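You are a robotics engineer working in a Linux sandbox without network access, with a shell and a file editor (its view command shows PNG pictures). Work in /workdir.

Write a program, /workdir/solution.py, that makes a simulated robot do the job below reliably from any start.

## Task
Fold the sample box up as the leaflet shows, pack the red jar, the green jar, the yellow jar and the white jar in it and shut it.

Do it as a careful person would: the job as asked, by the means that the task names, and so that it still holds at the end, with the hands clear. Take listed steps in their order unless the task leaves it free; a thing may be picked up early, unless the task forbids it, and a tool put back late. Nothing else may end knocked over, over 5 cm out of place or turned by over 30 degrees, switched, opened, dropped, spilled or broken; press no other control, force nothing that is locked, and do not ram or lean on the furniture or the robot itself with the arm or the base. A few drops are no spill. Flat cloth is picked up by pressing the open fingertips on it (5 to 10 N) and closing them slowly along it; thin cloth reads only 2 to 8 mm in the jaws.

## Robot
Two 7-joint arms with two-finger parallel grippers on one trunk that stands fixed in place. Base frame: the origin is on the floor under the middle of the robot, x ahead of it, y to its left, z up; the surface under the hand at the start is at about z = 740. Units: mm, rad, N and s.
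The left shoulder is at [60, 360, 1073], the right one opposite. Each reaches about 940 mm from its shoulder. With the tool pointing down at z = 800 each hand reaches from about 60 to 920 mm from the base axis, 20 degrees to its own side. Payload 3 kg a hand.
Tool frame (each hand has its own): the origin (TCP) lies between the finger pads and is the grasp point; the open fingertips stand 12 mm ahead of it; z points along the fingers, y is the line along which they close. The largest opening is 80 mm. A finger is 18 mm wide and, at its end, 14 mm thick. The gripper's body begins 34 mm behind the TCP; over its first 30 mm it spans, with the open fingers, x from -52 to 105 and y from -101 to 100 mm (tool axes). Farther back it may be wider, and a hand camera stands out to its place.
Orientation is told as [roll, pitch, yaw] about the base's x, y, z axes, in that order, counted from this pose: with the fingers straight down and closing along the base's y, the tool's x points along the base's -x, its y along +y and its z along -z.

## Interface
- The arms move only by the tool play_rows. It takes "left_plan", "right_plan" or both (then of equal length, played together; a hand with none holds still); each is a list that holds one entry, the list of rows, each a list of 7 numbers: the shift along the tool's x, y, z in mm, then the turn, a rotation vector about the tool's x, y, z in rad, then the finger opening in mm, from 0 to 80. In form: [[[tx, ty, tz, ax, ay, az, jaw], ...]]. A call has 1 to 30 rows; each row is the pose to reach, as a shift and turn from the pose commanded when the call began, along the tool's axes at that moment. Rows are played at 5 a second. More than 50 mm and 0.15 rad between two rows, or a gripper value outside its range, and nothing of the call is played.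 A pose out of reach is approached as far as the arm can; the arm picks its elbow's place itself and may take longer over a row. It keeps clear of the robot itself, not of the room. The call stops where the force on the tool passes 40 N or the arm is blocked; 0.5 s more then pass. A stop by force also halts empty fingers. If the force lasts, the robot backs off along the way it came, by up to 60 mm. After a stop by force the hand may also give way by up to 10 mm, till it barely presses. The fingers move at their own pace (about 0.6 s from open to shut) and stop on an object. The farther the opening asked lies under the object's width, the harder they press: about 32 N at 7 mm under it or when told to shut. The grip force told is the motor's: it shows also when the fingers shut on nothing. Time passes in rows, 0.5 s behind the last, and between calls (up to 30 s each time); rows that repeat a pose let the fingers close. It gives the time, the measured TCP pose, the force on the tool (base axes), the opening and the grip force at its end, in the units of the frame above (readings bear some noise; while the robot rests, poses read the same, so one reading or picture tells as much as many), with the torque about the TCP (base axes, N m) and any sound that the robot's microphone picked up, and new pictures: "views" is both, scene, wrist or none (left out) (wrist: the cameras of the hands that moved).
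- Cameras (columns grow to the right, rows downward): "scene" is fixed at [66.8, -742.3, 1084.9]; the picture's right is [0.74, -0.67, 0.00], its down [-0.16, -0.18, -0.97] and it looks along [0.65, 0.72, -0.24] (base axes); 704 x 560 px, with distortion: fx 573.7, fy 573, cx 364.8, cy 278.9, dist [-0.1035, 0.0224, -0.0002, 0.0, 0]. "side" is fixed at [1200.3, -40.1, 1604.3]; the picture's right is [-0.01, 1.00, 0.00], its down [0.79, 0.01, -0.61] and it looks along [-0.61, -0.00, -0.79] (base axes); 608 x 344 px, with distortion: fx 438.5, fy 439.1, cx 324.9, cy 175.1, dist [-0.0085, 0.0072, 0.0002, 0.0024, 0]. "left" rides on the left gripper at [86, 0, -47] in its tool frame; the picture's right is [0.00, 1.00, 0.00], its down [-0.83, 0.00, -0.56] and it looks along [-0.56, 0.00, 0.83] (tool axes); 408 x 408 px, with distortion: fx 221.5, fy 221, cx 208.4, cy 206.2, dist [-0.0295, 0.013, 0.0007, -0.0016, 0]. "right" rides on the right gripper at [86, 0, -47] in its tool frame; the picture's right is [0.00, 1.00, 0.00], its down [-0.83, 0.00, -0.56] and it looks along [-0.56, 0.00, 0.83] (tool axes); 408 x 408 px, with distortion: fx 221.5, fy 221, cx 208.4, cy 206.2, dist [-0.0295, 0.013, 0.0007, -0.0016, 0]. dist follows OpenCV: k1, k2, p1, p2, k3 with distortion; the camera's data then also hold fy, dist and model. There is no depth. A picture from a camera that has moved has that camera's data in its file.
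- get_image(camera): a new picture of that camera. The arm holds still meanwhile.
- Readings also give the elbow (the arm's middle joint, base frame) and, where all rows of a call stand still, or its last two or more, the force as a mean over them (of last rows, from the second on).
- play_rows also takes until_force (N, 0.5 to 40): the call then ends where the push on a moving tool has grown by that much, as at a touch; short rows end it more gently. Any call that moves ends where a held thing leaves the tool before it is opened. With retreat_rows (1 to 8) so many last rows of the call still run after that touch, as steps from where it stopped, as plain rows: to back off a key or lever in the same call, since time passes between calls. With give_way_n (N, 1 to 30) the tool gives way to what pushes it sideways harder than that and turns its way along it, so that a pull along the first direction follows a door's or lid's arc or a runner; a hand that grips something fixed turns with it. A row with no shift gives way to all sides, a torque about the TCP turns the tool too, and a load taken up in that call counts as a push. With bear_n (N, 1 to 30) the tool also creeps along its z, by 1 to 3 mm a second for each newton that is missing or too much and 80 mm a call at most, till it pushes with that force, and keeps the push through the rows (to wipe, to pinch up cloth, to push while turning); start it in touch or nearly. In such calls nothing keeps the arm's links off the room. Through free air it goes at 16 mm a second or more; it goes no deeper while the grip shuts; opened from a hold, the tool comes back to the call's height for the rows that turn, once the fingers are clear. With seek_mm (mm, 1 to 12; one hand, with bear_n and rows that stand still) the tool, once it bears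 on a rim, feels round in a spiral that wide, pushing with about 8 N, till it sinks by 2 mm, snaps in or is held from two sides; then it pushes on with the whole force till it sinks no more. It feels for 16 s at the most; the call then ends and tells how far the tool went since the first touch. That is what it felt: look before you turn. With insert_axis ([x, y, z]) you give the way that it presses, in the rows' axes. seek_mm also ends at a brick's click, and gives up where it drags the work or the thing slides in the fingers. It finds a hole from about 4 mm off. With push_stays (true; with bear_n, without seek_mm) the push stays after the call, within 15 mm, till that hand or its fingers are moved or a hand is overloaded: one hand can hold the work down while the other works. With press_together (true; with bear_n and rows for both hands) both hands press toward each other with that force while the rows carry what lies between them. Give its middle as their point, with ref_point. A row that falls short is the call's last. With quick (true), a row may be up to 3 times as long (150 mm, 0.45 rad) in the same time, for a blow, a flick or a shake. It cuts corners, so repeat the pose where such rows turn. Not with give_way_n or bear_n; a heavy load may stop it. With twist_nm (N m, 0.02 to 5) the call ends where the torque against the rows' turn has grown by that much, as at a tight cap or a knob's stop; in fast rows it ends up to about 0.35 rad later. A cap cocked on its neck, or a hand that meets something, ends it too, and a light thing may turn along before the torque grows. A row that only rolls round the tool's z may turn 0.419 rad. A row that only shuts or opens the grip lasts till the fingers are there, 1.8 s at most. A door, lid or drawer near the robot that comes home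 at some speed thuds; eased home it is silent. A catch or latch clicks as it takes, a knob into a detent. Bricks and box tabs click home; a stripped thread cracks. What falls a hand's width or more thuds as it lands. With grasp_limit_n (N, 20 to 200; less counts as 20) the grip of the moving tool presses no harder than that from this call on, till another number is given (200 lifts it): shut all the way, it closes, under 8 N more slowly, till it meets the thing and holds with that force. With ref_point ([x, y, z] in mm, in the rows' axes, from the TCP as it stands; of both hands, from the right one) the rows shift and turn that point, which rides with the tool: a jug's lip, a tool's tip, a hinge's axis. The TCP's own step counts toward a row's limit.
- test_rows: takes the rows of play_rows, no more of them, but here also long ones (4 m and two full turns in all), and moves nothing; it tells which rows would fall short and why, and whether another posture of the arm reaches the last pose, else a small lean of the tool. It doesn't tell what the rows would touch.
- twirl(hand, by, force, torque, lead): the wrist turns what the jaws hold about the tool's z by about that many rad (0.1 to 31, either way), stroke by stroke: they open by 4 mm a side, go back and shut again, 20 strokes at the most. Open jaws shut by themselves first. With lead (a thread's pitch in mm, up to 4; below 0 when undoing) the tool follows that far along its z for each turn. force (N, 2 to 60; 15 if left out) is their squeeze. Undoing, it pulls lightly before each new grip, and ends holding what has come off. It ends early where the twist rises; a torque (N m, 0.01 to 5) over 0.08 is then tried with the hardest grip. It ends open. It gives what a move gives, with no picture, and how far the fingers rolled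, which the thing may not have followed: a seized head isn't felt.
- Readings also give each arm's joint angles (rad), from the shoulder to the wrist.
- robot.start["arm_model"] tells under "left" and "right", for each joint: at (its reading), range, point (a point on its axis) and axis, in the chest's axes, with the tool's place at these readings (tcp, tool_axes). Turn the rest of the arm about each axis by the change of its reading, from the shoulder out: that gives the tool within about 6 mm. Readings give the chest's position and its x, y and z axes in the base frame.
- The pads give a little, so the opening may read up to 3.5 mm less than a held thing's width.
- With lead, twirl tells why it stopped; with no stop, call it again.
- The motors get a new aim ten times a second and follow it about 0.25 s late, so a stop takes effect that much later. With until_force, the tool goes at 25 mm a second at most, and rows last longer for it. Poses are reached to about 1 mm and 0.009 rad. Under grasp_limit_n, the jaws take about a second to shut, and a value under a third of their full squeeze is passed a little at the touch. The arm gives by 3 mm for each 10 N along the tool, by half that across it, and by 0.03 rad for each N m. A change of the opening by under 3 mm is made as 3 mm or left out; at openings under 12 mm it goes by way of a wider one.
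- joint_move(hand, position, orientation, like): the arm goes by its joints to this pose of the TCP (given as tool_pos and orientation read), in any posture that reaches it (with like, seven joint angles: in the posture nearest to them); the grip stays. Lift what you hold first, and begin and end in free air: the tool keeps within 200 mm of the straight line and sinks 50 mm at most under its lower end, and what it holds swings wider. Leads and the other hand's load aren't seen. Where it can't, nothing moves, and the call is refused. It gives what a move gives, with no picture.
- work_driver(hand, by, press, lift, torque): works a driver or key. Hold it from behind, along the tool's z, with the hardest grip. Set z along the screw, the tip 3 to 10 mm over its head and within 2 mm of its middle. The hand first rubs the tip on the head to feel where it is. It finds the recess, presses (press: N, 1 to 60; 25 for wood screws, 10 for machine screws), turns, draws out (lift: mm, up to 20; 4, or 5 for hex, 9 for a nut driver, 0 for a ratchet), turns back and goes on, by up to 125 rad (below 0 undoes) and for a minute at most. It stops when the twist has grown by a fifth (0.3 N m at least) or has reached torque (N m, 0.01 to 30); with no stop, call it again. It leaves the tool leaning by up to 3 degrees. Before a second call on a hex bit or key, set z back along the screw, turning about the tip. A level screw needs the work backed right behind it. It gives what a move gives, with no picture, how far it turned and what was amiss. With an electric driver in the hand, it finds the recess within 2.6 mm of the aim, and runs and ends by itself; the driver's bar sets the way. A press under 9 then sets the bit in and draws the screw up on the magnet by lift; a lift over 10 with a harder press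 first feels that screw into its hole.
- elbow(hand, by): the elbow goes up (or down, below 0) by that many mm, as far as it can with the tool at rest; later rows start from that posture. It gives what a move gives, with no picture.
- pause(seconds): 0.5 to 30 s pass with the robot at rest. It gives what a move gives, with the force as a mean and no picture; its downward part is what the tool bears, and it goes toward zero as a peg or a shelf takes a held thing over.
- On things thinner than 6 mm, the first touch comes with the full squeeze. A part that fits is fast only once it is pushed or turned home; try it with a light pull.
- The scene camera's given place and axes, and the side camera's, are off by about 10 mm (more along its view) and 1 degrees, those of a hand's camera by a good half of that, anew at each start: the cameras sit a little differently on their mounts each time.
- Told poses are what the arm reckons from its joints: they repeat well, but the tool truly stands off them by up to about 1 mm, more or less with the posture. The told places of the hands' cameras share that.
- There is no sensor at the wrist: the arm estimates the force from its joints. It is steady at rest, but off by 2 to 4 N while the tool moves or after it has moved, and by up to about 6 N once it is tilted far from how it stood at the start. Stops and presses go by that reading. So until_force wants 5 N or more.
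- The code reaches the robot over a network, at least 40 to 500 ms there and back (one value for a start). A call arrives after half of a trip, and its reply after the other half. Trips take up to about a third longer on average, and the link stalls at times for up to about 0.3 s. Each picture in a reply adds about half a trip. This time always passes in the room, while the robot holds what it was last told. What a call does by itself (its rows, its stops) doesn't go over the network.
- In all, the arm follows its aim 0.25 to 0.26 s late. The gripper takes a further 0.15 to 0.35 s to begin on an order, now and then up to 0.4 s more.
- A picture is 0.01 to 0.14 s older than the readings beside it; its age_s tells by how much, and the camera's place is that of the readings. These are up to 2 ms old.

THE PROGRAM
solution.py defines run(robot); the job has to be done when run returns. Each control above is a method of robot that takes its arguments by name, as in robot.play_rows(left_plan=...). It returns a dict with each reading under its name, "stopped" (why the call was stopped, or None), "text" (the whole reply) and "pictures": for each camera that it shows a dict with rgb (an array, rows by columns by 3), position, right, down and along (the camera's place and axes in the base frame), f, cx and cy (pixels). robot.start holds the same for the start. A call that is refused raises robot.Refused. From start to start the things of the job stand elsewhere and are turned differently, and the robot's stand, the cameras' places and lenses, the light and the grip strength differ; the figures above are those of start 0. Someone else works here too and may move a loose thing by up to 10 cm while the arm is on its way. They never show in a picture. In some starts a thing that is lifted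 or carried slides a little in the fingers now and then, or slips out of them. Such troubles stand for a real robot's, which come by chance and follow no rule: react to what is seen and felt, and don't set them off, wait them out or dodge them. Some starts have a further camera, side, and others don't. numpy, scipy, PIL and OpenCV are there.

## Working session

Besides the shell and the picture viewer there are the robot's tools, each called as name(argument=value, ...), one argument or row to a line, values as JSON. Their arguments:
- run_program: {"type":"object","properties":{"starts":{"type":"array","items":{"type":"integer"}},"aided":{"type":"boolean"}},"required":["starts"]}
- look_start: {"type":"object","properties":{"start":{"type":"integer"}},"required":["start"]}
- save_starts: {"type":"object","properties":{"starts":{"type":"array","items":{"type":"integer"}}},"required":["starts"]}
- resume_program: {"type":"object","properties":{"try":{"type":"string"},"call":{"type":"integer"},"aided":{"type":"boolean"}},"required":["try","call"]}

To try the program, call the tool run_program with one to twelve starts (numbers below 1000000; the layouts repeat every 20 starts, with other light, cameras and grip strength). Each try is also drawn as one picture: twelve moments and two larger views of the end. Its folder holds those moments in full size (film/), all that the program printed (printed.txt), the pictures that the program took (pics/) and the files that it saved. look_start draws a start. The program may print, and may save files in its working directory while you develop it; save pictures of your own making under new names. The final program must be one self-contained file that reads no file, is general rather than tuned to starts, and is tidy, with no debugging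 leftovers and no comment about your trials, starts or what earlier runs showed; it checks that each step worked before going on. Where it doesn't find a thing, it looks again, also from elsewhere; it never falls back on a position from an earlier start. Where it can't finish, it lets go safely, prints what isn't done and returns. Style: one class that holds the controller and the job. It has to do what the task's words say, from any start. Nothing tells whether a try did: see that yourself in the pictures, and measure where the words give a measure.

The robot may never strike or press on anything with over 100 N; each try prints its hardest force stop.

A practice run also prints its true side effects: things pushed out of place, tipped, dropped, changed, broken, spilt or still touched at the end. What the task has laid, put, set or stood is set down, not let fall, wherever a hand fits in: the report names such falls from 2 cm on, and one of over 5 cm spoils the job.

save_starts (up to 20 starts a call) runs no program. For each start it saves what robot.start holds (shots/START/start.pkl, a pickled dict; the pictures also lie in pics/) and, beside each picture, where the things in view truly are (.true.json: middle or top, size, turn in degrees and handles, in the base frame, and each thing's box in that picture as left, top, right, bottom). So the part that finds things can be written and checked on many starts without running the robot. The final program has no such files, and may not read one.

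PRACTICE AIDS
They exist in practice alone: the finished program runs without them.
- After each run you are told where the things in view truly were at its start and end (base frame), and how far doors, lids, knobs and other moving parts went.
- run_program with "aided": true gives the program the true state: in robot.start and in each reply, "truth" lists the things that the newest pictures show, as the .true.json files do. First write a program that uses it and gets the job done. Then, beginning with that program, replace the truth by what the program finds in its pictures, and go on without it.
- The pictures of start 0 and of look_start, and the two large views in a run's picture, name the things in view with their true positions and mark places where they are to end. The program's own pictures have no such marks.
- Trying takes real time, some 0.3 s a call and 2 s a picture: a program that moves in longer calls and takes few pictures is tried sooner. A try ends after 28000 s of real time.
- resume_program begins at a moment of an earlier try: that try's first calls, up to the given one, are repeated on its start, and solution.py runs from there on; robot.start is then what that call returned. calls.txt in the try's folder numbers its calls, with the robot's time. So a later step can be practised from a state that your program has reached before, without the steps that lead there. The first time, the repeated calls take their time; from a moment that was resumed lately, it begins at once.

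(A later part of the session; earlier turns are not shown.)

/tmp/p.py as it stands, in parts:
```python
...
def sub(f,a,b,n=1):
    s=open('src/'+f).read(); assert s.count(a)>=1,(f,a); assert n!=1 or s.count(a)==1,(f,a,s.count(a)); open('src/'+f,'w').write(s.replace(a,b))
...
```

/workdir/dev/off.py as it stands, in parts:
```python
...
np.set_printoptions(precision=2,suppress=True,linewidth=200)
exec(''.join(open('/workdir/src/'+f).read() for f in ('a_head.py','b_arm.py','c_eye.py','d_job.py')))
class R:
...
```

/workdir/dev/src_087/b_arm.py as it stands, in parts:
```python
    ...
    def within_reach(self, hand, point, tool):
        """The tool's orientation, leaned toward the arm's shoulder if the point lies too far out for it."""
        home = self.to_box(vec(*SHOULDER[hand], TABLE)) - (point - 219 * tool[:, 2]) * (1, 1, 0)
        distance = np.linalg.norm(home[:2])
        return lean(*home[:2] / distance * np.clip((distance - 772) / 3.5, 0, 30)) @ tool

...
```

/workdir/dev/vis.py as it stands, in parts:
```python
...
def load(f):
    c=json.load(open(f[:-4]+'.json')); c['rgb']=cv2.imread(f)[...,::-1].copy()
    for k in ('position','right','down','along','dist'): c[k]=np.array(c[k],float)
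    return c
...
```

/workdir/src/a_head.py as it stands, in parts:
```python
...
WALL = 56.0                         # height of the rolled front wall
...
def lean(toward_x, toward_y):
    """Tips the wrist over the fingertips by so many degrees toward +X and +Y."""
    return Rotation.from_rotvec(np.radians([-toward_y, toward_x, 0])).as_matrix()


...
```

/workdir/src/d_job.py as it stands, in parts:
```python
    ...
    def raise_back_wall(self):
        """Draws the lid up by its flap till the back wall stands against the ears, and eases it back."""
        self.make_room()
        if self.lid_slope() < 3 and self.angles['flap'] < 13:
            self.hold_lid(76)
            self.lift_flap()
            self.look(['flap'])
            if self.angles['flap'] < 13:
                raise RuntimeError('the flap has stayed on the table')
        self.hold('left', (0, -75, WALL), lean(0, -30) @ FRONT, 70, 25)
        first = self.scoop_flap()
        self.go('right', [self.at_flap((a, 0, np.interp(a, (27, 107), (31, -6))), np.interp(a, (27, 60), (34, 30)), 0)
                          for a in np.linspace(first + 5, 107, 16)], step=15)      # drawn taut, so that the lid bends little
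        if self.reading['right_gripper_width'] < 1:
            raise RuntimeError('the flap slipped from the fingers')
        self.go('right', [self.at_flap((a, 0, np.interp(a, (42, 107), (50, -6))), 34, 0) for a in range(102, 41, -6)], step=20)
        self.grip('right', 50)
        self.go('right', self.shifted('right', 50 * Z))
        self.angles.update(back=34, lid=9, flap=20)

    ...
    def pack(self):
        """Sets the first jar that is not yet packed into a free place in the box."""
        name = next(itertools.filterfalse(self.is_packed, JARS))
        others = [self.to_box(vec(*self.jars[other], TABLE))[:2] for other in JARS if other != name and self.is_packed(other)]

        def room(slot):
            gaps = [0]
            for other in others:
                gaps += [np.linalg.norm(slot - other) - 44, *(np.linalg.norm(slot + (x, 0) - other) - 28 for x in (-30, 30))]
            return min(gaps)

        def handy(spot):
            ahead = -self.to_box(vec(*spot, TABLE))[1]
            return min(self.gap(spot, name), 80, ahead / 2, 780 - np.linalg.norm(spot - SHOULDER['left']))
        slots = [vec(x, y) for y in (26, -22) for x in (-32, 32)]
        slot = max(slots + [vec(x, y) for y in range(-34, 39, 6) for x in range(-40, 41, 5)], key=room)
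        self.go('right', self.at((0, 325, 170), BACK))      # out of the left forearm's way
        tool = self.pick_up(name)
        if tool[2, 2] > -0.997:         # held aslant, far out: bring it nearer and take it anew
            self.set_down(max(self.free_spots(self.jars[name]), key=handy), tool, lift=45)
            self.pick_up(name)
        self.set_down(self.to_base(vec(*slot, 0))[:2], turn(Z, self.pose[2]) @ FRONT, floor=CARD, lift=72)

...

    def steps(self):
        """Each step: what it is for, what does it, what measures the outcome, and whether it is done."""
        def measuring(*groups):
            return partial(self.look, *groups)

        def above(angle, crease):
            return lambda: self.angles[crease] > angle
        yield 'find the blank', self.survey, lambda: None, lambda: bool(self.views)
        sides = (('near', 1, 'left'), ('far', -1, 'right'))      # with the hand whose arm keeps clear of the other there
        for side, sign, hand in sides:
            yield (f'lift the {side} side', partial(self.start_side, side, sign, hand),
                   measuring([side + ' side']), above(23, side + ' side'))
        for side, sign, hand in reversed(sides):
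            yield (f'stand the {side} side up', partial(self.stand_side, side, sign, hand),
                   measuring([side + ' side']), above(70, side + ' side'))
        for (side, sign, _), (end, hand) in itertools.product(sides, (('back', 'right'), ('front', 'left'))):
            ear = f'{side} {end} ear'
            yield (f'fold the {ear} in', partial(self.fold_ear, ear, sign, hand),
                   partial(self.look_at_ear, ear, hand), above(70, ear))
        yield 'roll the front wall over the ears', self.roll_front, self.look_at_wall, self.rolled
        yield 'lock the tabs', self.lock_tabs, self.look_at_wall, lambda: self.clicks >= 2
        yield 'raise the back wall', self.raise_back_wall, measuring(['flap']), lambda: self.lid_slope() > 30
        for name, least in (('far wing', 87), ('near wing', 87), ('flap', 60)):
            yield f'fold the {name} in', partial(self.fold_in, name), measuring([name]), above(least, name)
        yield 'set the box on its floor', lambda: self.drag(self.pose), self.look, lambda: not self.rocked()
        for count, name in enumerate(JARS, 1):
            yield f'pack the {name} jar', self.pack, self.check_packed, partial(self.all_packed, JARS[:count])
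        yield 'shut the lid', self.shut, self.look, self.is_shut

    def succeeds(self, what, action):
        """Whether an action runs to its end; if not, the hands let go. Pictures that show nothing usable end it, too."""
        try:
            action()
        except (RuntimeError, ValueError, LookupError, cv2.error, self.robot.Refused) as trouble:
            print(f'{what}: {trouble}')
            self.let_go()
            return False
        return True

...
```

```bash
cd /workdir && for k in 45 46 47 48 49; do dev/S 094 $k | grep -v '^ *$' | cut -c1-420; done; sed -n 526,537p runs/094_start42/joints.txt; grep -n '^53[0-7] ' runs/094_start42/joints.txt
```

```text
## 094_start45 qmin 0.78 err [ 0.3 -0.7 -0.1] max [ 1.1 12.3  0.6]
    q0.89 (590,-43,177) edge 352 jars r(1,2) g(1,1) y(1,0) w(2,2) >(520,-178,180) >(473,-178,180) >(520,-181,180) nfe=81/87; ffe=81/86; E(-186,31) (12,2) q0.87 *click, click* 
  [254] drag (520,-117,180)
    fla=3/20; 
  [283] TROUBLE the flap has stayed on the table
    fla=3/20; 
  [288] AGAIN raise the back wall 1: fla=21/31; bac=33/34 lid=-1/3 fla=23/13; 
  [327] drag (474,-117,180)
    bac=33/34 lid=-1/3 fla=23/13; tilt32 bac=33/32 lid=-6/0; 
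  [370] ROCKED 30
  [370] drag (520,-117,180)
    bac=33/31 lid=-6/2 fla=23/13; tilt31 bac=31/31 lid=-5/0; 
  [414] ROCKED 29
    tilt31 bac=29/31 lid=2/0 fla=62/68; 
  [437] ROCKED 31
  [437] drag (519,-116,180)
    bac=31/31 lid=0/1; red bac=31/31 lid=0/1; green bac=31/31 lid=-0/1; yellow bac=31/31 lid=-0/1; white bac=31/31 lid=-0/1; bac=86/88 lid=90/92; END 569 1260s
## 094_start46 qmin 0.88 err [ 0.3 -0.8  0.5] max [ 1.  13.6  0.8]
    q0.99 (576,-138,210) edge 400 jars r(-2,1) g(-2,1) y(-0,1) w(-1,1) >(520,-138,180) >(520,-141,180) E(-187,29) (11,2) q0.94 *click, click* 
  [241] drag (520,-117,180)
    bac=35/34 lid=2/2; tilt31 bac=31/31 lid=1/0; 
  [322] ROCKED 31
    tilt31 bac=31/31 lid=1/0; 
  [355] ROCKED 31
    tilt31 bac=31/31 lid=2/0; 
  [386] ROCKED 31
  [386] drag (524,-117,181)
    bac=31/31 lid=0/1; red bac=32/31 lid=-0/1; green bac=32/31 lid=-0/1; yellow bac=32/31 lid=-1/1; white bac=32/31 lid=-0/1; bac=85/88 lid=90/92; END 511 1062s
## 094_start47 qmin 0.77 err [-0.3  1.6  0. ] max [ 1.8 10.   0.6]
    q0.90 (680,-232,165) edge 452 jars r(0,0) g(1,1) y(2,4) w(0,1) red green white >(567,-130,180) >(567,-130,180) ns=70/74 nfe=94/88; nfe=81/88; ns=68/74; ffe=81/86; E(-186,32) (13,2) q0.91 *click, click* 
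  [291] drag (567,-75,180)
    bac=32/34 lid=5/3 fla=13/17; tilt31 bac=28/31 lid=3/0; 
  [375] ROCKED 30
    tilt31 bac=28/31 lid=3/0; 
  [408] ROCKED 30
    tilt31 bac=29/31 lid=2/0; 
  [441] ROCKED 30
  [441] drag (574,-79,179)
    bac=30/30 lid=0/1; red bac=30/30 lid=-0/1; green bac=30/30 lid=-0/1; yellow bac=30/30 lid=0/1; white bac=30/30 lid=-0/1; bac=86/88 lid=90/91; END 571 1114s
## 094_start48 qmin 0.93 err [ 0.7 -1.3 -0.5] max [ 1.7 14.2  1.1]
    q0.98 (532,-39,148) edge 352 jars r(3,0) g(2,-0) y(2,0) w(4,2) >(520,-55,180) >(520,-55,180) >(489,-57,180) >(520,-58,180) E(-186,34) (14,2) q0.99 *click, click* bac=34/34 lid=2/3; 
  [307] drag (498,-60,180)
    bac=35/34 lid=2/2; tilt32 bac=33/32 lid=-1/0; 
  [351] ROCKED 32
  [351] drag (520,-59,180)
    bac=33/33 lid=0/2; tilt32 bac=32/32 lid=-1/0; 
  [393] ROCKED 31
    tilt32 bac=32/32 lid=1/0 fla=67/71; 
  [426] ROCKED 32
  [426] drag (520,-58,180)
    bac=32/33 lid=2/2; red bac=33/33 lid=0/2; green bac=33/33 lid=0/2; yellow bac=33/33 lid=1/2; white bac=33/33 lid=1/2; bac=86/88 lid=89/92; END 554 1247s
## 094_start49 qmin 0.96 err [-0.1  0.1 -0.2] max [ 0.8 11.7  0.9]
  [4] TEXT play<perch<survey<survey ['right hand : row 10 (row 10: joint 4 at its end (1 is at the shoulder); short 
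  [5] TEXT play<perch<survey<survey ['right hand : row 1 (row 1: joint 4 at its end (1 is at the shoulder); short by
    q0.99 (494,-160,162) edge 352 jars r(2,-0) g(1,-1) y(0,0) >(518,-208,180) >(461,-210,180) >(520,-205,180) E(-186,33) (14,2) q0.97 *click, click* 
  [255] drag (520,-117,180)
    bac=34/34 lid=3/3; 
  [304] drag (462,-116,180)
    bac=34/34 lid=3/3; tilt31 bac=30/32 lid=3/1; 
  [349] ROCKED 31
  [349] drag (520,-117,180)
    bac=31/32 lid=2/2; tilt31 bac=30/31 lid=3/1; 
  [393] ROCKED 31
    tilt31 bac=30/31 lid=3/1; 
  [416] ROCKED 31
  [416] drag (520,-116,180)
    bac=32/32 lid=1/2; red bac=32/32 lid=1/2; green bac=32/32 lid=1/2; yellow bac=32/32 lid=0/2; white bac=32/32 lid=1/2; bac=85/88 lid=90/92; END 548 1187s
636 0.867 -0.506 -1.052 3.023 -0.888 0.571 -0.721 0.01 -0.19 -0.07 2.55 -0.024 0.782 -1.606
637 0.771 -0.998 -0.719 2.918 -0.646 1.169 -0.784 0.009 -0.236 -0.07 2.522 -0.026 0.855 -1.606
638 1.454 0.038 -0.873 2.232 0.031 0.883 -1.016 0.133 -0.202 0.087 2.489 0.019 0.857 -1.356
639 1.454 0.038 -0.873 2.232 0.031 0.883 -1.016 0.133 -0.202 0.087 2.489 0.019 0.857 -1.356
642 1.431 0.452 -0.705 1.936 0.367 0.887 -1.038 0.133 -0.202 0.087 2.489 0.019 0.857 -1.356
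644 1.429 0.449 -0.705 1.937 0.367 0.885 -1.04 0.014 -0.07 -0.077 2.595 -0.003 0.616 -1.627
645 0.801 -0.518 -0.97 3.032 -0.838 0.586 -0.752 0.014 -0.07 -0.077 2.594 -0.007 0.616 -1.621
647 1.241 -0.086 -1.34 3.033 -0.609 0.15 -0.89 0.014 -0.07 -0.077 2.594 -0.007 0.616 -1.621
648 1.241 -0.086 -1.34 3.033 -0.609 0.15 -0.89 0.014 -0.07 -0.077 2.594 -0.007 0.616 -1.621
650 1.26 -0.091 -1.349 3.032 -0.585 0.162 -0.906 0.014 -0.07 -0.077 2.594 -0.007 0.616 -1.621
651 1.26 -0.091 -1.349 3.032 -0.585 0.162 -0.906 0.014 -0.07 -0.077 2.594 -0.007 0.616 -1.621
652 1.26 -0.091 -1.349 3.032 -0.585 0.162 -0.906 0.014 -0.07 -0.077 2.594 -0.007 0.616 -1.621
427:530 0.693 0.347 0.091 1.948 -0.042 0.848 -0.77 0.01 -0.066 -0.073 2.594 -0.007 0.618 -1.634
428:531 0.759 -0.49 -0.901 3.03 -0.757 0.569 -0.801 0.01 -0.068 -0.072 2.594 -0.01 0.618 -1.627
429:533 1.22 -0.098 -1.325 3.032 -0.621 0.168 -0.885 0.01 -0.068 -0.073 2.594 -0.01 0.618 -1.627
430:534 1.243 -0.089 -1.339 3.033 -0.595 0.157 -0.901 0.01 -0.068 -0.072 2.594 -0.01 0.618 -1.627
431:536 1.25 -0.089 -1.339 3.033 -0.588 0.157 -0.902 0.01 -0.068 -0.072 2.594 -0.01 0.618 -1.627
432:537 1.248 -0.089 -1.339 3.033 -0.588 0.157 -0.902 0.01 -0.068 -0.072 2.594 -0.01 0.618 -1.627
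```

```bash
cd /workdir && for r in 075_start62:506 061_start42:504 056_start42:474; do d=${r%:*}; n=${r#*:}; echo $d; sed -n "$((n+1)),$((n+10))p" runs/$d/trace.txt | cut -c1-130; [ -f runs/$d/joints.txt ] && grep -E "^($((n+1))|$((n+2))|$((n+4))|$((n+6))|$((n+7))|$((n+9))) " runs/$d/joints.txt | cut -c1-60; done; python3 - <<'E'
import json,glob,numpy as np
for k in range(20):
    fs=glob.glob(f'/workdir/shots/{k}/**/*.true.json',recursive=True); J={}
    for f in fs:
        d=json.load(open(f)); d=d if isinstance(d,list) else d.get('things',d)
        for t in d:
            if 'jar' in t['name']: J[t['name']]=t['centre'][:2]
    print(k,sorted((int(np.hypot(p[0]-60,p[1]-360)),int(p[0]),int(p[1])) for p in J.values())[:2])
E
```

```text
075_start62
507 975.7 play_rows play<pack<a L(-0.0,10.1,201.4)F(1,-0,-4)w80q0.5 R(0.6,315.9,152.4)F(-0,-2,0)w80q1.1  
508 980.3 play_rows play<hover<come_over L(158.7,-388.2,133.5)F(-1,0,-2)w60q0.9 R(0.6,316.0,152.4)F(1,-2,1)w80q1.1  
509 None get_image photos<hover<come_over<pick_up<pack   
510 983.3 play_rows play<hover<pick_up L(159.5,-388.4,57.2)F(-1,0,-1)w60q1.8 R(0.7,316.0,152.4)F(0,0,0)w80q1.1  
511 None get_image photos<hover<pick_up<pack<a   
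512 985.0 play_rows play<rise<come_over<pick_up L(160.8,-388.3,130.9)F(-2,-2,-3)w60q1.3 R(0.5,315.8,152.4)F(1,0,-1)w80q1.1  
513 986.4 play_rows play<hover<come_over L(159.9,-388.4,133.4)F(-1,-1,-4)w60q1.3 R(0.6,315.9,152.4)F(1,-0,0)w80q1.1  
514 None get_image photos<hover<come_over<pick_up<pack   
515 988.6 play_rows play<grasp<pick_up L(160.0,-389.1,48.5)F(0,0,-2)w60q1.9 R(0.5,315.7,152.5)F(1,0,-0)w80q1.1  
516 993.8 play_rows play<touch<grasp L(160.2,-388.7,22.6)F(-0,1,-1)w60q2.1 R(0.6,315.9,152.4)F(1,0,-0)w80q1.1  
507 0.325 0.38 0.475 1.957 -0.23 0.855 -0.661 -1.087 0.002 1
508 -0.576 -0.476 0.911 3.033 0.773 0.548 -1.815 -1.086 0.00
510 -1.292 -0.674 1.826 2.897 1.517 0.651 -2.299 -1.086 0.00
512 -0.878 -0.801 1.321 2.985 1.189 0.85 -2.077 -1.086 0.002
513 -0.874 -0.81 1.309 2.983 1.176 0.86 -2.073 -1.086 0.002 
515 -1.375 -0.623 1.902 2.885 1.536 0.585 -2.33 -1.086 0.002
061_start42
505 991.5 play_rows play<hover<come_over L(155.4,-387.3,134.5)F(-0,2,1)w62q0.9 R(0.6,245.8,152.1)F(-1,1,1)w80q1.1  
506 None get_image photos<hover<come_over<pick_up<pack   
507 994.5 play_rows play<hover<pick_up L(157.0,-387.2,58.2)F(1,-0,1)w62q1.8 R(0.6,245.7,152.0)F(-1,2,0)w80q1.1  
508 None get_image photos<hover<pick_up<pack<a   
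509 996.2 play_rows play<grasp<pick_up L(157.2,-387.2,49.7)F(-0,2,1)w62q1.9 R(0.7,245.5,152.1)F(-1,2,0)w80q1.1  
510 1001.3 play_rows play<touch<grasp L(157.0,-386.5,24.1)F(0,2,2)w62q2.0 R(0.6,245.6,152.0)F(-1,2,0)w80q1.1  
511 1003.3 play_rows play<grip<grasp L(157.1,-386.5,24.1)F(1,2,2)w38q2.0 R(0.6,245.6,152.1)F(-1,2,0)w80q1.1  
512 1007.9 play_rows play<set_down<set_down L(31.3,-21.5,95.4)F(-0,-0,-2)w38q2.0 R(0.7,245.5,152.1)F(-0,1,-0)w80q1.1  
513 1014.6 play_rows play<touch<set_down L(31.1,-21.5,60.5)F(1,1,0)w38q2.1 R(0.6,245.6,152.0)F(-0,1,0)w80q1.1  
514 1021.8 play_rows play<touch<set_down L(31.3,-21.5,27.6)F(-1,1,1)w38q2.1 R(0.7,245.6,152.1)F(-0,1,-0)w80q1.1 stopped in row 30 
505 -0.567 -0.48 0.911 3.033 0.775 0.548 -1.808 -0.942 0.023
510 -1.438 -0.754 2.026 2.84 1.696 0.667 -2.4 -0.942 0.023 1
511 -1.438 -0.754 2.026 2.84 1.696 0.667 -2.4 -0.942 0.023 1
513 -1.326 -0.981 2.072 2.047 1.166 0.916 -1.513 -0.941 0.02
056_start42
476 None get_image photos<hover<come_over<pick_up<pack   
477 956.5 play_rows play<hover<pick_up L(137.8,-385.8,57.7)F(-1,1,1)w61q1.8 R(0.1,245.1,152.4)F(-0,2,-2)w80q-0.0  
478 None get_image photos<hover<pick_up<pack<a   
479 958.1 play_rows play<grasp<pick_up L(138.1,-385.8,50.0)F(-1,2,1)w61q1.9 R(0.3,245.0,152.4)F(-1,2,-2)w80q-0.0  
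480 963.3 play_rows play<touch<grasp L(137.6,-385.8,24.1)F(-1,1,1)w61q2.0 R(0.2,245.0,152.3)F(-0,1,-2)w80q-0.0  
481 965.4 play_rows play<grip<grasp L(137.7,-385.7,24.2)F(-0,1,1)w38q2.0 R(0.2,245.1,152.3)F(-1,1,-2)w80q-0.0  
482 970.2 play_rows play<set_down<set_down L(31.8,-22.3,96.2)F(0,-0,-0)w38q2.0 R(0.2,245.1,152.3)F(-1,2,-1)w80q-0.0  
483 976.9 play_rows play<touch<set_down L(32.4,-21.9,60.4)F(1,1,2)w38q2.1 R(0.2,245.0,152.3)F(-1,2,-1)w80q-0.0  
484 983.9 play_rows play<touch<set_down L(31.8,-21.9,27.5)F(2,1,2)w38q2.1 R(0.2,245.0,152.3)F(-1,2,-1)w80q-0.0 stopped in row 30 (
485 985.5 play_rows play<touch<set_down L(31.9,-21.8,27.5)F(1,1,2)w38q2.1 R(0.2,245.0,152.3)F(-0,2,-1)w80q-0.0 stopped in row 3 (l
0 [(584, 599, 134), (595, 646, 255)]
1 [(438, 456, 171), (542, 587, 230)]
2 [(283, 342, 332), (374, 417, 248)]
3 [(447, 471, 183), (460, 516, 294)]
4 [(452, 458, 145), (467, 527, 349)]
5 [(417, 440, 187), (436, 401, 87)]
6 [(495, 526, 192), (616, 659, 214)]
7 [(521, 525, 123), (617, 592, 46)]
8 [(340, 380, 245), (394, 452, 312)]
9 [(465, 411, 55), (472, 475, 135)]
10 [(475, 518, 234), (589, 633, 221)]
11 [(524, 565, 218), (605, 652, 232)]
12 [(406, 440, 215), (422, 477, 291)]
13 [(517, 574, 303), (576, 580, 111)]
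14 [(431, 476, 247), (507, 558, 260)]
15 [(485, 521, 209), (511, 452, 32)]
16 [(386, 430, 247), (467, 505, 216)]
17 [(477, 521, 234), (541, 567, 169)]
18 [(440, 397, 77), (475, 465, 111)]
19 [(413, 452, 228), (485, 520, 205)]
```

```bash
cd /workdir && python3 - <<'E'
import sys; sys.path.insert(0,'/tmp')
from p import *
sub('b_arm.py','''"""The tool's orientation, leaned toward the arm's shoulder if the point lies too far out for it."""''','''"""The tool's orientation, leaned toward the arm's shoulder if the point lies too far out, and away if too near."""''')
sub('b_arm.py',"np.clip((distance - 772) / 3.5, 0, 30))","np.interp(distance, (276, 325, 772, 877), (-14, 0, 0, 30)))")
sub('d_job.py',"# held aslant, far out: bring it nearer and take it anew","# held aslant, at the edge of the arm's reach: take it anew at a handier spot")
sub('d_job.py',"(0, -75, WALL), lean(0, -30)","(0, -74, WALL), lean(0, -30)")
E
ls runs/094_start42/state_52*; dev/mk 19 99 runs/094_start42/state_527.pkl; python3 - <<'E'
import sys; sys.path.insert(0,'/workdir')
import re
s=open('/workdir/src/d_job.py').read()
print(s[s.index('    def steps'):s.index('    def succeeds')][-900:])
E
```

```text
runs/094_start42/state_527.pkl
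and),
                   partial(self.look_at_ear, ear, hand), above(70, ear))
        yield 'roll the front wall over the ears', self.roll_front, self.look_at_wall, self.rolled
        yield 'lock the tabs', self.lock_tabs, self.look_at_wall, lambda: self.clicks >= 2
        yield 'raise the back wall', self.raise_back_wall, measuring(['flap']), lambda: self.lid_slope() > 30
        for name, least in (('far wing', 87), ('near wing', 87), ('flap', 60)):
            yield f'fold the {name} in', partial(self.fold_in, name), measuring([name]), above(least, name)
        yield 'set the box on its floor', lambda: self.drag(self.pose), self.look, lambda: not self.rocked()
        for count, name in enumerate(JARS, 1):
            yield f'pack the {name} jar', self.pack, self.check_packed, partial(self.all_packed, JARS[:count])
        yield 'shut the lid', self.shut, self.look, self.is_shut
```

resume_program(
  try="094_start42",
  call=527,
  aided=true,
)

```text
start 42: the program ran to its end; ended at 1254 s after 66 calls; force stops 0; side effects: none; picture: runs/095_start42/film.png
truly, at the start (base frame, mm): sample box middle [470.0, -57.0, 741.0], turned 180.0 degrees; red jar middle [502.0, 349.0, 755.0], turned -162.0 degrees; sample box inside top [470.0, -58.0, 743.0], turned 180.0 degrees; green jar middle [417.0, 248.0, 755.0], turned 177.0 degrees; yellow jar middle [497.0, 210.0, 755.0], turned -104.0 degrees; white jar middle [342.0, 332.0, 755.0], turned 156.0 degrees; sample box left side middle [583.0, -58.0, 741.0], turned to -0.0 degrees (shut 90.0, open 0.0); sample box back wall middle [469.0, -160.0, 741.0], turned to -0.0 degrees (shut 90.0, open 0.0); sample box front wall middle [471.0, 47.0, 741.0], turned to -0.0 degrees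 (shut 90.0, open 0.0); sample box left back ear middle [582.0, -160.0, 741.0], turned to 0.0 degrees (shut 90.0, open 0.0); sample box left front ear middle [584.0, 45.0, 741.0], turned to -0.0 degrees (shut 90.0, open 0.0); sample box wall top middle [471.0, 76.0, 741.0], turned to -0.0 degrees (shut 90.0, open 0.0); sample box right side middle [357.0, -56.0, 741.0], turned to -0.0 degrees (shut 90.0, open 0.0); sample box inner wall middle [471.0, 106.0, 741.0], turned to -0.0 degrees (shut 90.0, open 0.0); sample box right back ear middle [356.0, -159.0, 741.0], turned to 0.0 degrees (shut 90.0, open 0.0); sample box right front ear middle [358.0, 47.0, 741.0], turned to -0.0 degrees (shut 90.0, open 0.0)
truly, at the end (base frame, mm): sample box middle [498.0, -61.0, 741.0], turned 179.0 degrees; red jar middle [529.0, -87.0, 758.0], turned -173.0 degrees; sample box inside top [498.0, -62.0, 743.0], turned 179.0 degrees; green jar middle [465.0, -85.0, 758.0], turned 166.0 degrees; yellow jar middle [529.0, -39.0, 758.0], turned -115.0 degrees; white jar middle [466.0, -37.0, 758.0], turned 145.0 degrees; sample box wall top middle [499.0, 13.0, 795.0], turned to 86.2 degrees (shut 90.0, open 0.0); sample box lid flap middle [499.0, 5.0, 775.0], turned to 88.2 degrees (shut 90.0, open 0.0); sample box front wall middle [499.0, 16.0, 768.0], turned to 89.5 degrees (shut 90.0, open 0.0); sample box inner wall middle [499.0, 9.0, 769.0], turned to 93.1 degrees (shut 90.0, open 0.0); sample box right front ear middle [441.0, 13.0, 768.0], turned to 89.6 degrees (shut 90.0, open 0.0); sample box left front ear middle [556.0, 12.0, 768.0], turned to 89.6 degrees (shut 90.0, open 0.0); sample box lid middle [498.0, -68.0, 796.0], turned to 91.4 degrees (shut 90.0, open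 0.0); sample box back wall middle [497.0, -138.0, 768.0], turned to 87.6 degrees (shut 90.0, open 0.0); sample box left back ear middle [555.0, -135.0, 768.0], turned to 89.5 degrees (shut 90.0, open 0.0); sample box right back ear middle [440.0, -133.0, 768.0], turned to 89.5 degrees (shut 90.0, open 0.0)
truly, parts that move: sample box left side turns from 90 (shut) to 0 (open) degrees: -0 at the start, -0 to 131.6 on the way, 89 at the end; sample box back wall turns from 90 (shut) to 0 (open) degrees: -0 at the start, -0.3 to 90.5 on the way, 87.6 at the end; sample box front wall turns from 90 (shut) to 0 (open) degrees: -0 at the start, -0 to 91.2 on the way, 89.5 at the end; sample box left back ear turns from 90 (shut) to 0 (open) degrees: 0 at the start, 0 to 146.7 on the way, 89.5 at the end; sample box left front ear turns from 90 (shut) to 0 (open) degrees: -0 at the start, -0.1 to 146.5 on the way, 89.6 at the end; sample box wall top turns from 90 (shut) to 0 (open) degrees: -0 at the start, -0.4 to 95.8 on the way, 86.2 at the end; sample box right side turns from 90 (shut) to 0 (open) degrees: -0 at the start, -0 to 130.7 on the way, 89 at the end; sample box inner wall turns from 90 (shut) to 0 (open) degrees: -0 at the start, -1.2 to 108.2 on the way, 93.1 at the end
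The box is folded, packed and shut.
```

```bash
cd /workdir && cat runs/095_start42/log.txt | cut -c1-170; head -32 runs/095_start42/trace.txt | cut -c1-125
```

```text
[0 1106s] == pack the white jar 
[3 1111s]   there white 140 True 0.98 (2.0,0.5) 
[8 1122s]   set white (408,336)
[18 1142s]   there white 136 True 0.99 (2.0,1.0) 
[23 1154s]   set white (468,-39)
[34 1182s] look q0.98 (500,-62,180) err(-0.6,-0.2)y-0.4 bac=34/33 lid=0/2
[36 1186s]   there red 202 True 0.89 (1.5,-1.0) 
[36 1186s]   there green 202 True 0.92 (1.5,-1.0) 
[36 1186s]   there yellow 202 True 0.97 (2.0,-1.0) 
[36 1186s]   there white 202 True 0.98 (2.0,-0.5) 
[36 1186s] == shut the lid 
[66 1254s] look q1.00 (498,-60,179) err(-0.3,-0.7)y-0.1 bac=85/88 lid=89/91
[66 1254s] end
1 1107.3 play_rows play<pack<a L(0.6,-130.0,262.6)F(-0,0,0)w80q0.0 R(0.4,325.5,182.1)F(-0,1,1)w80q-0.1  
2 1111.4 play_rows play<hover<come_over L(155.4,-392.7,136.1)F(0,3,0)w59q-0.2 R(-0.1,325.1,182.2)F(-0,2,-0)w80q-0.1  
3 None get_image photos<hover<come_over<pick_up<pack   
4 1113.7 play_rows play<hover<pick_up L(156.7,-393.4,58.9)F(-0,1,1)w59q-0.2 R(-0.0,325.4,182.2)F(-1,2,-1)w80q-0.1  
5 None get_image photos<hover<pick_up<pack<a   
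6 1115.3 play_rows play<grasp<pick_up L(157.7,-393.0,50.8)F(1,1,1)w59q-0.2 R(0.1,325.2,182.2)F(-0,1,-1)w80q-0.1  
7 1120.5 play_rows play<touch<grasp L(156.9,-393.0,24.7)F(0,1,1)w59q-0.2 R(-0.1,325.3,182.1)F(-0,1,-1)w80q-0.1  
8 1122.5 play_rows play<grip<grasp L(157.0,-393.0,24.8)F(0,1,1)w40q-0.2 R(-0.0,325.2,182.2)F(-0,1,-1)w80q-0.1  
9 1124.3 play_rows play<set_down<set_down L(92.9,-397.0,69.0)F(1,2,1)w40q-0.2 R(-0.5,325.2,182.1)F(-0,1,-1)w80q-0.1  
10 1131.1 play_rows play<touch<set_down L(93.4,-397.2,34.6)F(1,-0,-0)w40q-0.2 R(-0.5,325.1,182.1)F(-0,1,-1)w80q-0.1  
11 1133.8 play_rows play<touch<set_down L(92.9,-396.7,25.6)F(0,2,2)w40q-0.2 R(-0.5,325.1,182.1)F(-0,1,-1)w80q-0.1 stopped in 
12 1135.2 play_rows play<touch<set_down L(92.7,-396.7,25.7)F(1,2,2)w40q-0.2 R(-0.5,325.1,182.1)F(-0,1,-1)w80q-0.1 stopped in 
13 1136.2 play_rows play<set_down<set_down L(92.9,-396.8,26.9)F(1,1,1)w40q-0.2 R(-0.5,325.2,182.1)F(-0,1,-1)w80q-0.1  
14 1138.0 play_rows play<grip<set_down L(92.9,-396.8,26.7)F(1,1,1)w47q-0.2 R(-0.5,325.1,182.1)F(-0,1,-1)w80q-0.1  
15 1139.5 play_rows play<set_down<set_down L(93.4,-396.9,116.4)F(-1,1,-1)w47q-0.3 R(-0.7,325.1,182.0)F(-0,2,-1)w80q-0.1  
16 1140.8 play_rows play<rise<come_over<pick_up L(93.4,-396.9,131.6)F(1,2,-1)w47q-0.3 R(-0.6,325.1,182.0)F(-0,1,-1)w80q-0.1  
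17 1142.3 play_rows play<hover<come_over L(93.5,-396.4,135.3)F(-2,2,1)w60q-0.2 R(-0.5,324.9,182.1)F(-1,2,-1)w80q-0.1  
18 None get_image photos<hover<come_over<pick_up<pack   
19 1144.6 play_rows play<hover<pick_up L(91.9,-397.0,57.7)F(1,1,1)w60q-0.2 R(-0.5,325.1,182.1)F(-1,2,0)w80q-0.1  
20 None get_image photos<hover<pick_up<pack<a   
21 1146.2 play_rows play<grasp<pick_up L(91.7,-397.0,49.8)F(-2,2,3)w60q-0.1 R(-0.4,325.1,182.1)F(-1,2,1)w80q-0.1  
22 1151.3 play_rows play<touch<grasp L(92.2,-396.9,24.2)F(-1,1,1)w60q-0.0 R(-0.6,325.2,182.1)F(-1,2,1)w80q-0.1  
23 1153.5 play_rows play<grip<grasp L(92.3,-396.9,24.5)F(-0,1,1)w38q-0.0 R(-0.5,325.1,182.1)F(-1,2,1)w80q-0.1  
24 1158.1 play_rows play<set_down<set_down L(32.4,-21.5,95.3)F(-1,-0,-0)w38q-0.0 R(-0.6,325.3,182.2)F(-1,1,0)w80q-0.1  
25 1164.8 play_rows play<touch<set_down L(32.5,-21.6,60.8)F(0,2,-0)w38q-0.0 R(-0.6,325.4,182.2)F(-1,1,0)w80q-0.1  
26 1171.6 play_rows play<touch<set_down L(31.6,-21.5,27.6)F(-0,-0,2)w38q-0.0 R(-0.6,325.4,182.2)F(-1,1,0)w80q-0.1 stopped in 
27 1173.4 play_rows play<touch<set_down L(31.5,-21.4,27.6)F(1,-0,2)w38q-0.0 R(-0.6,325.4,182.2)F(-1,1,0)w80q-0.1 stopped in r
28 1174.3 play_rows play<set_down<set_down L(32.5,-21.1,27.9)F(-1,0,1)w38q-0.0 R(-0.6,325.4,182.2)F(-1,1,0)w80q-0.1  
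29 1176.3 play_rows play<grip<set_down L(32.3,-21.4,28.1)F(-0,1,2)w47q-0.0 R(-0.6,325.4,182.2)F(-1,1,0)w80q-0.1  
30 1177.8 play_rows play<set_down<set_down L(32.7,-21.4,117.9)F(0,2,0)w47q-0.0 R(-0.7,325.4,182.1)F(-1,2,0)w80q-0.1  
31 1179.8 play_rows play<rise<perch<look L(32.1,-21.9,261.5)F(-1,1,-1)w47q0.0 R(-0.7,325.7,262.0)F(-2,2,-1)w80q-0.1  
32 1181.8 play_rows play<perch<look<look L(0.1,-129.6,261.9)F(-1,2,0)w80q-0.1 R(-0.5,201.0,262.4)F(-1,2,1)w80q0.1  
```

```bash
cd /workdir && dev/mk 0 99
```

```text
(no output)
```

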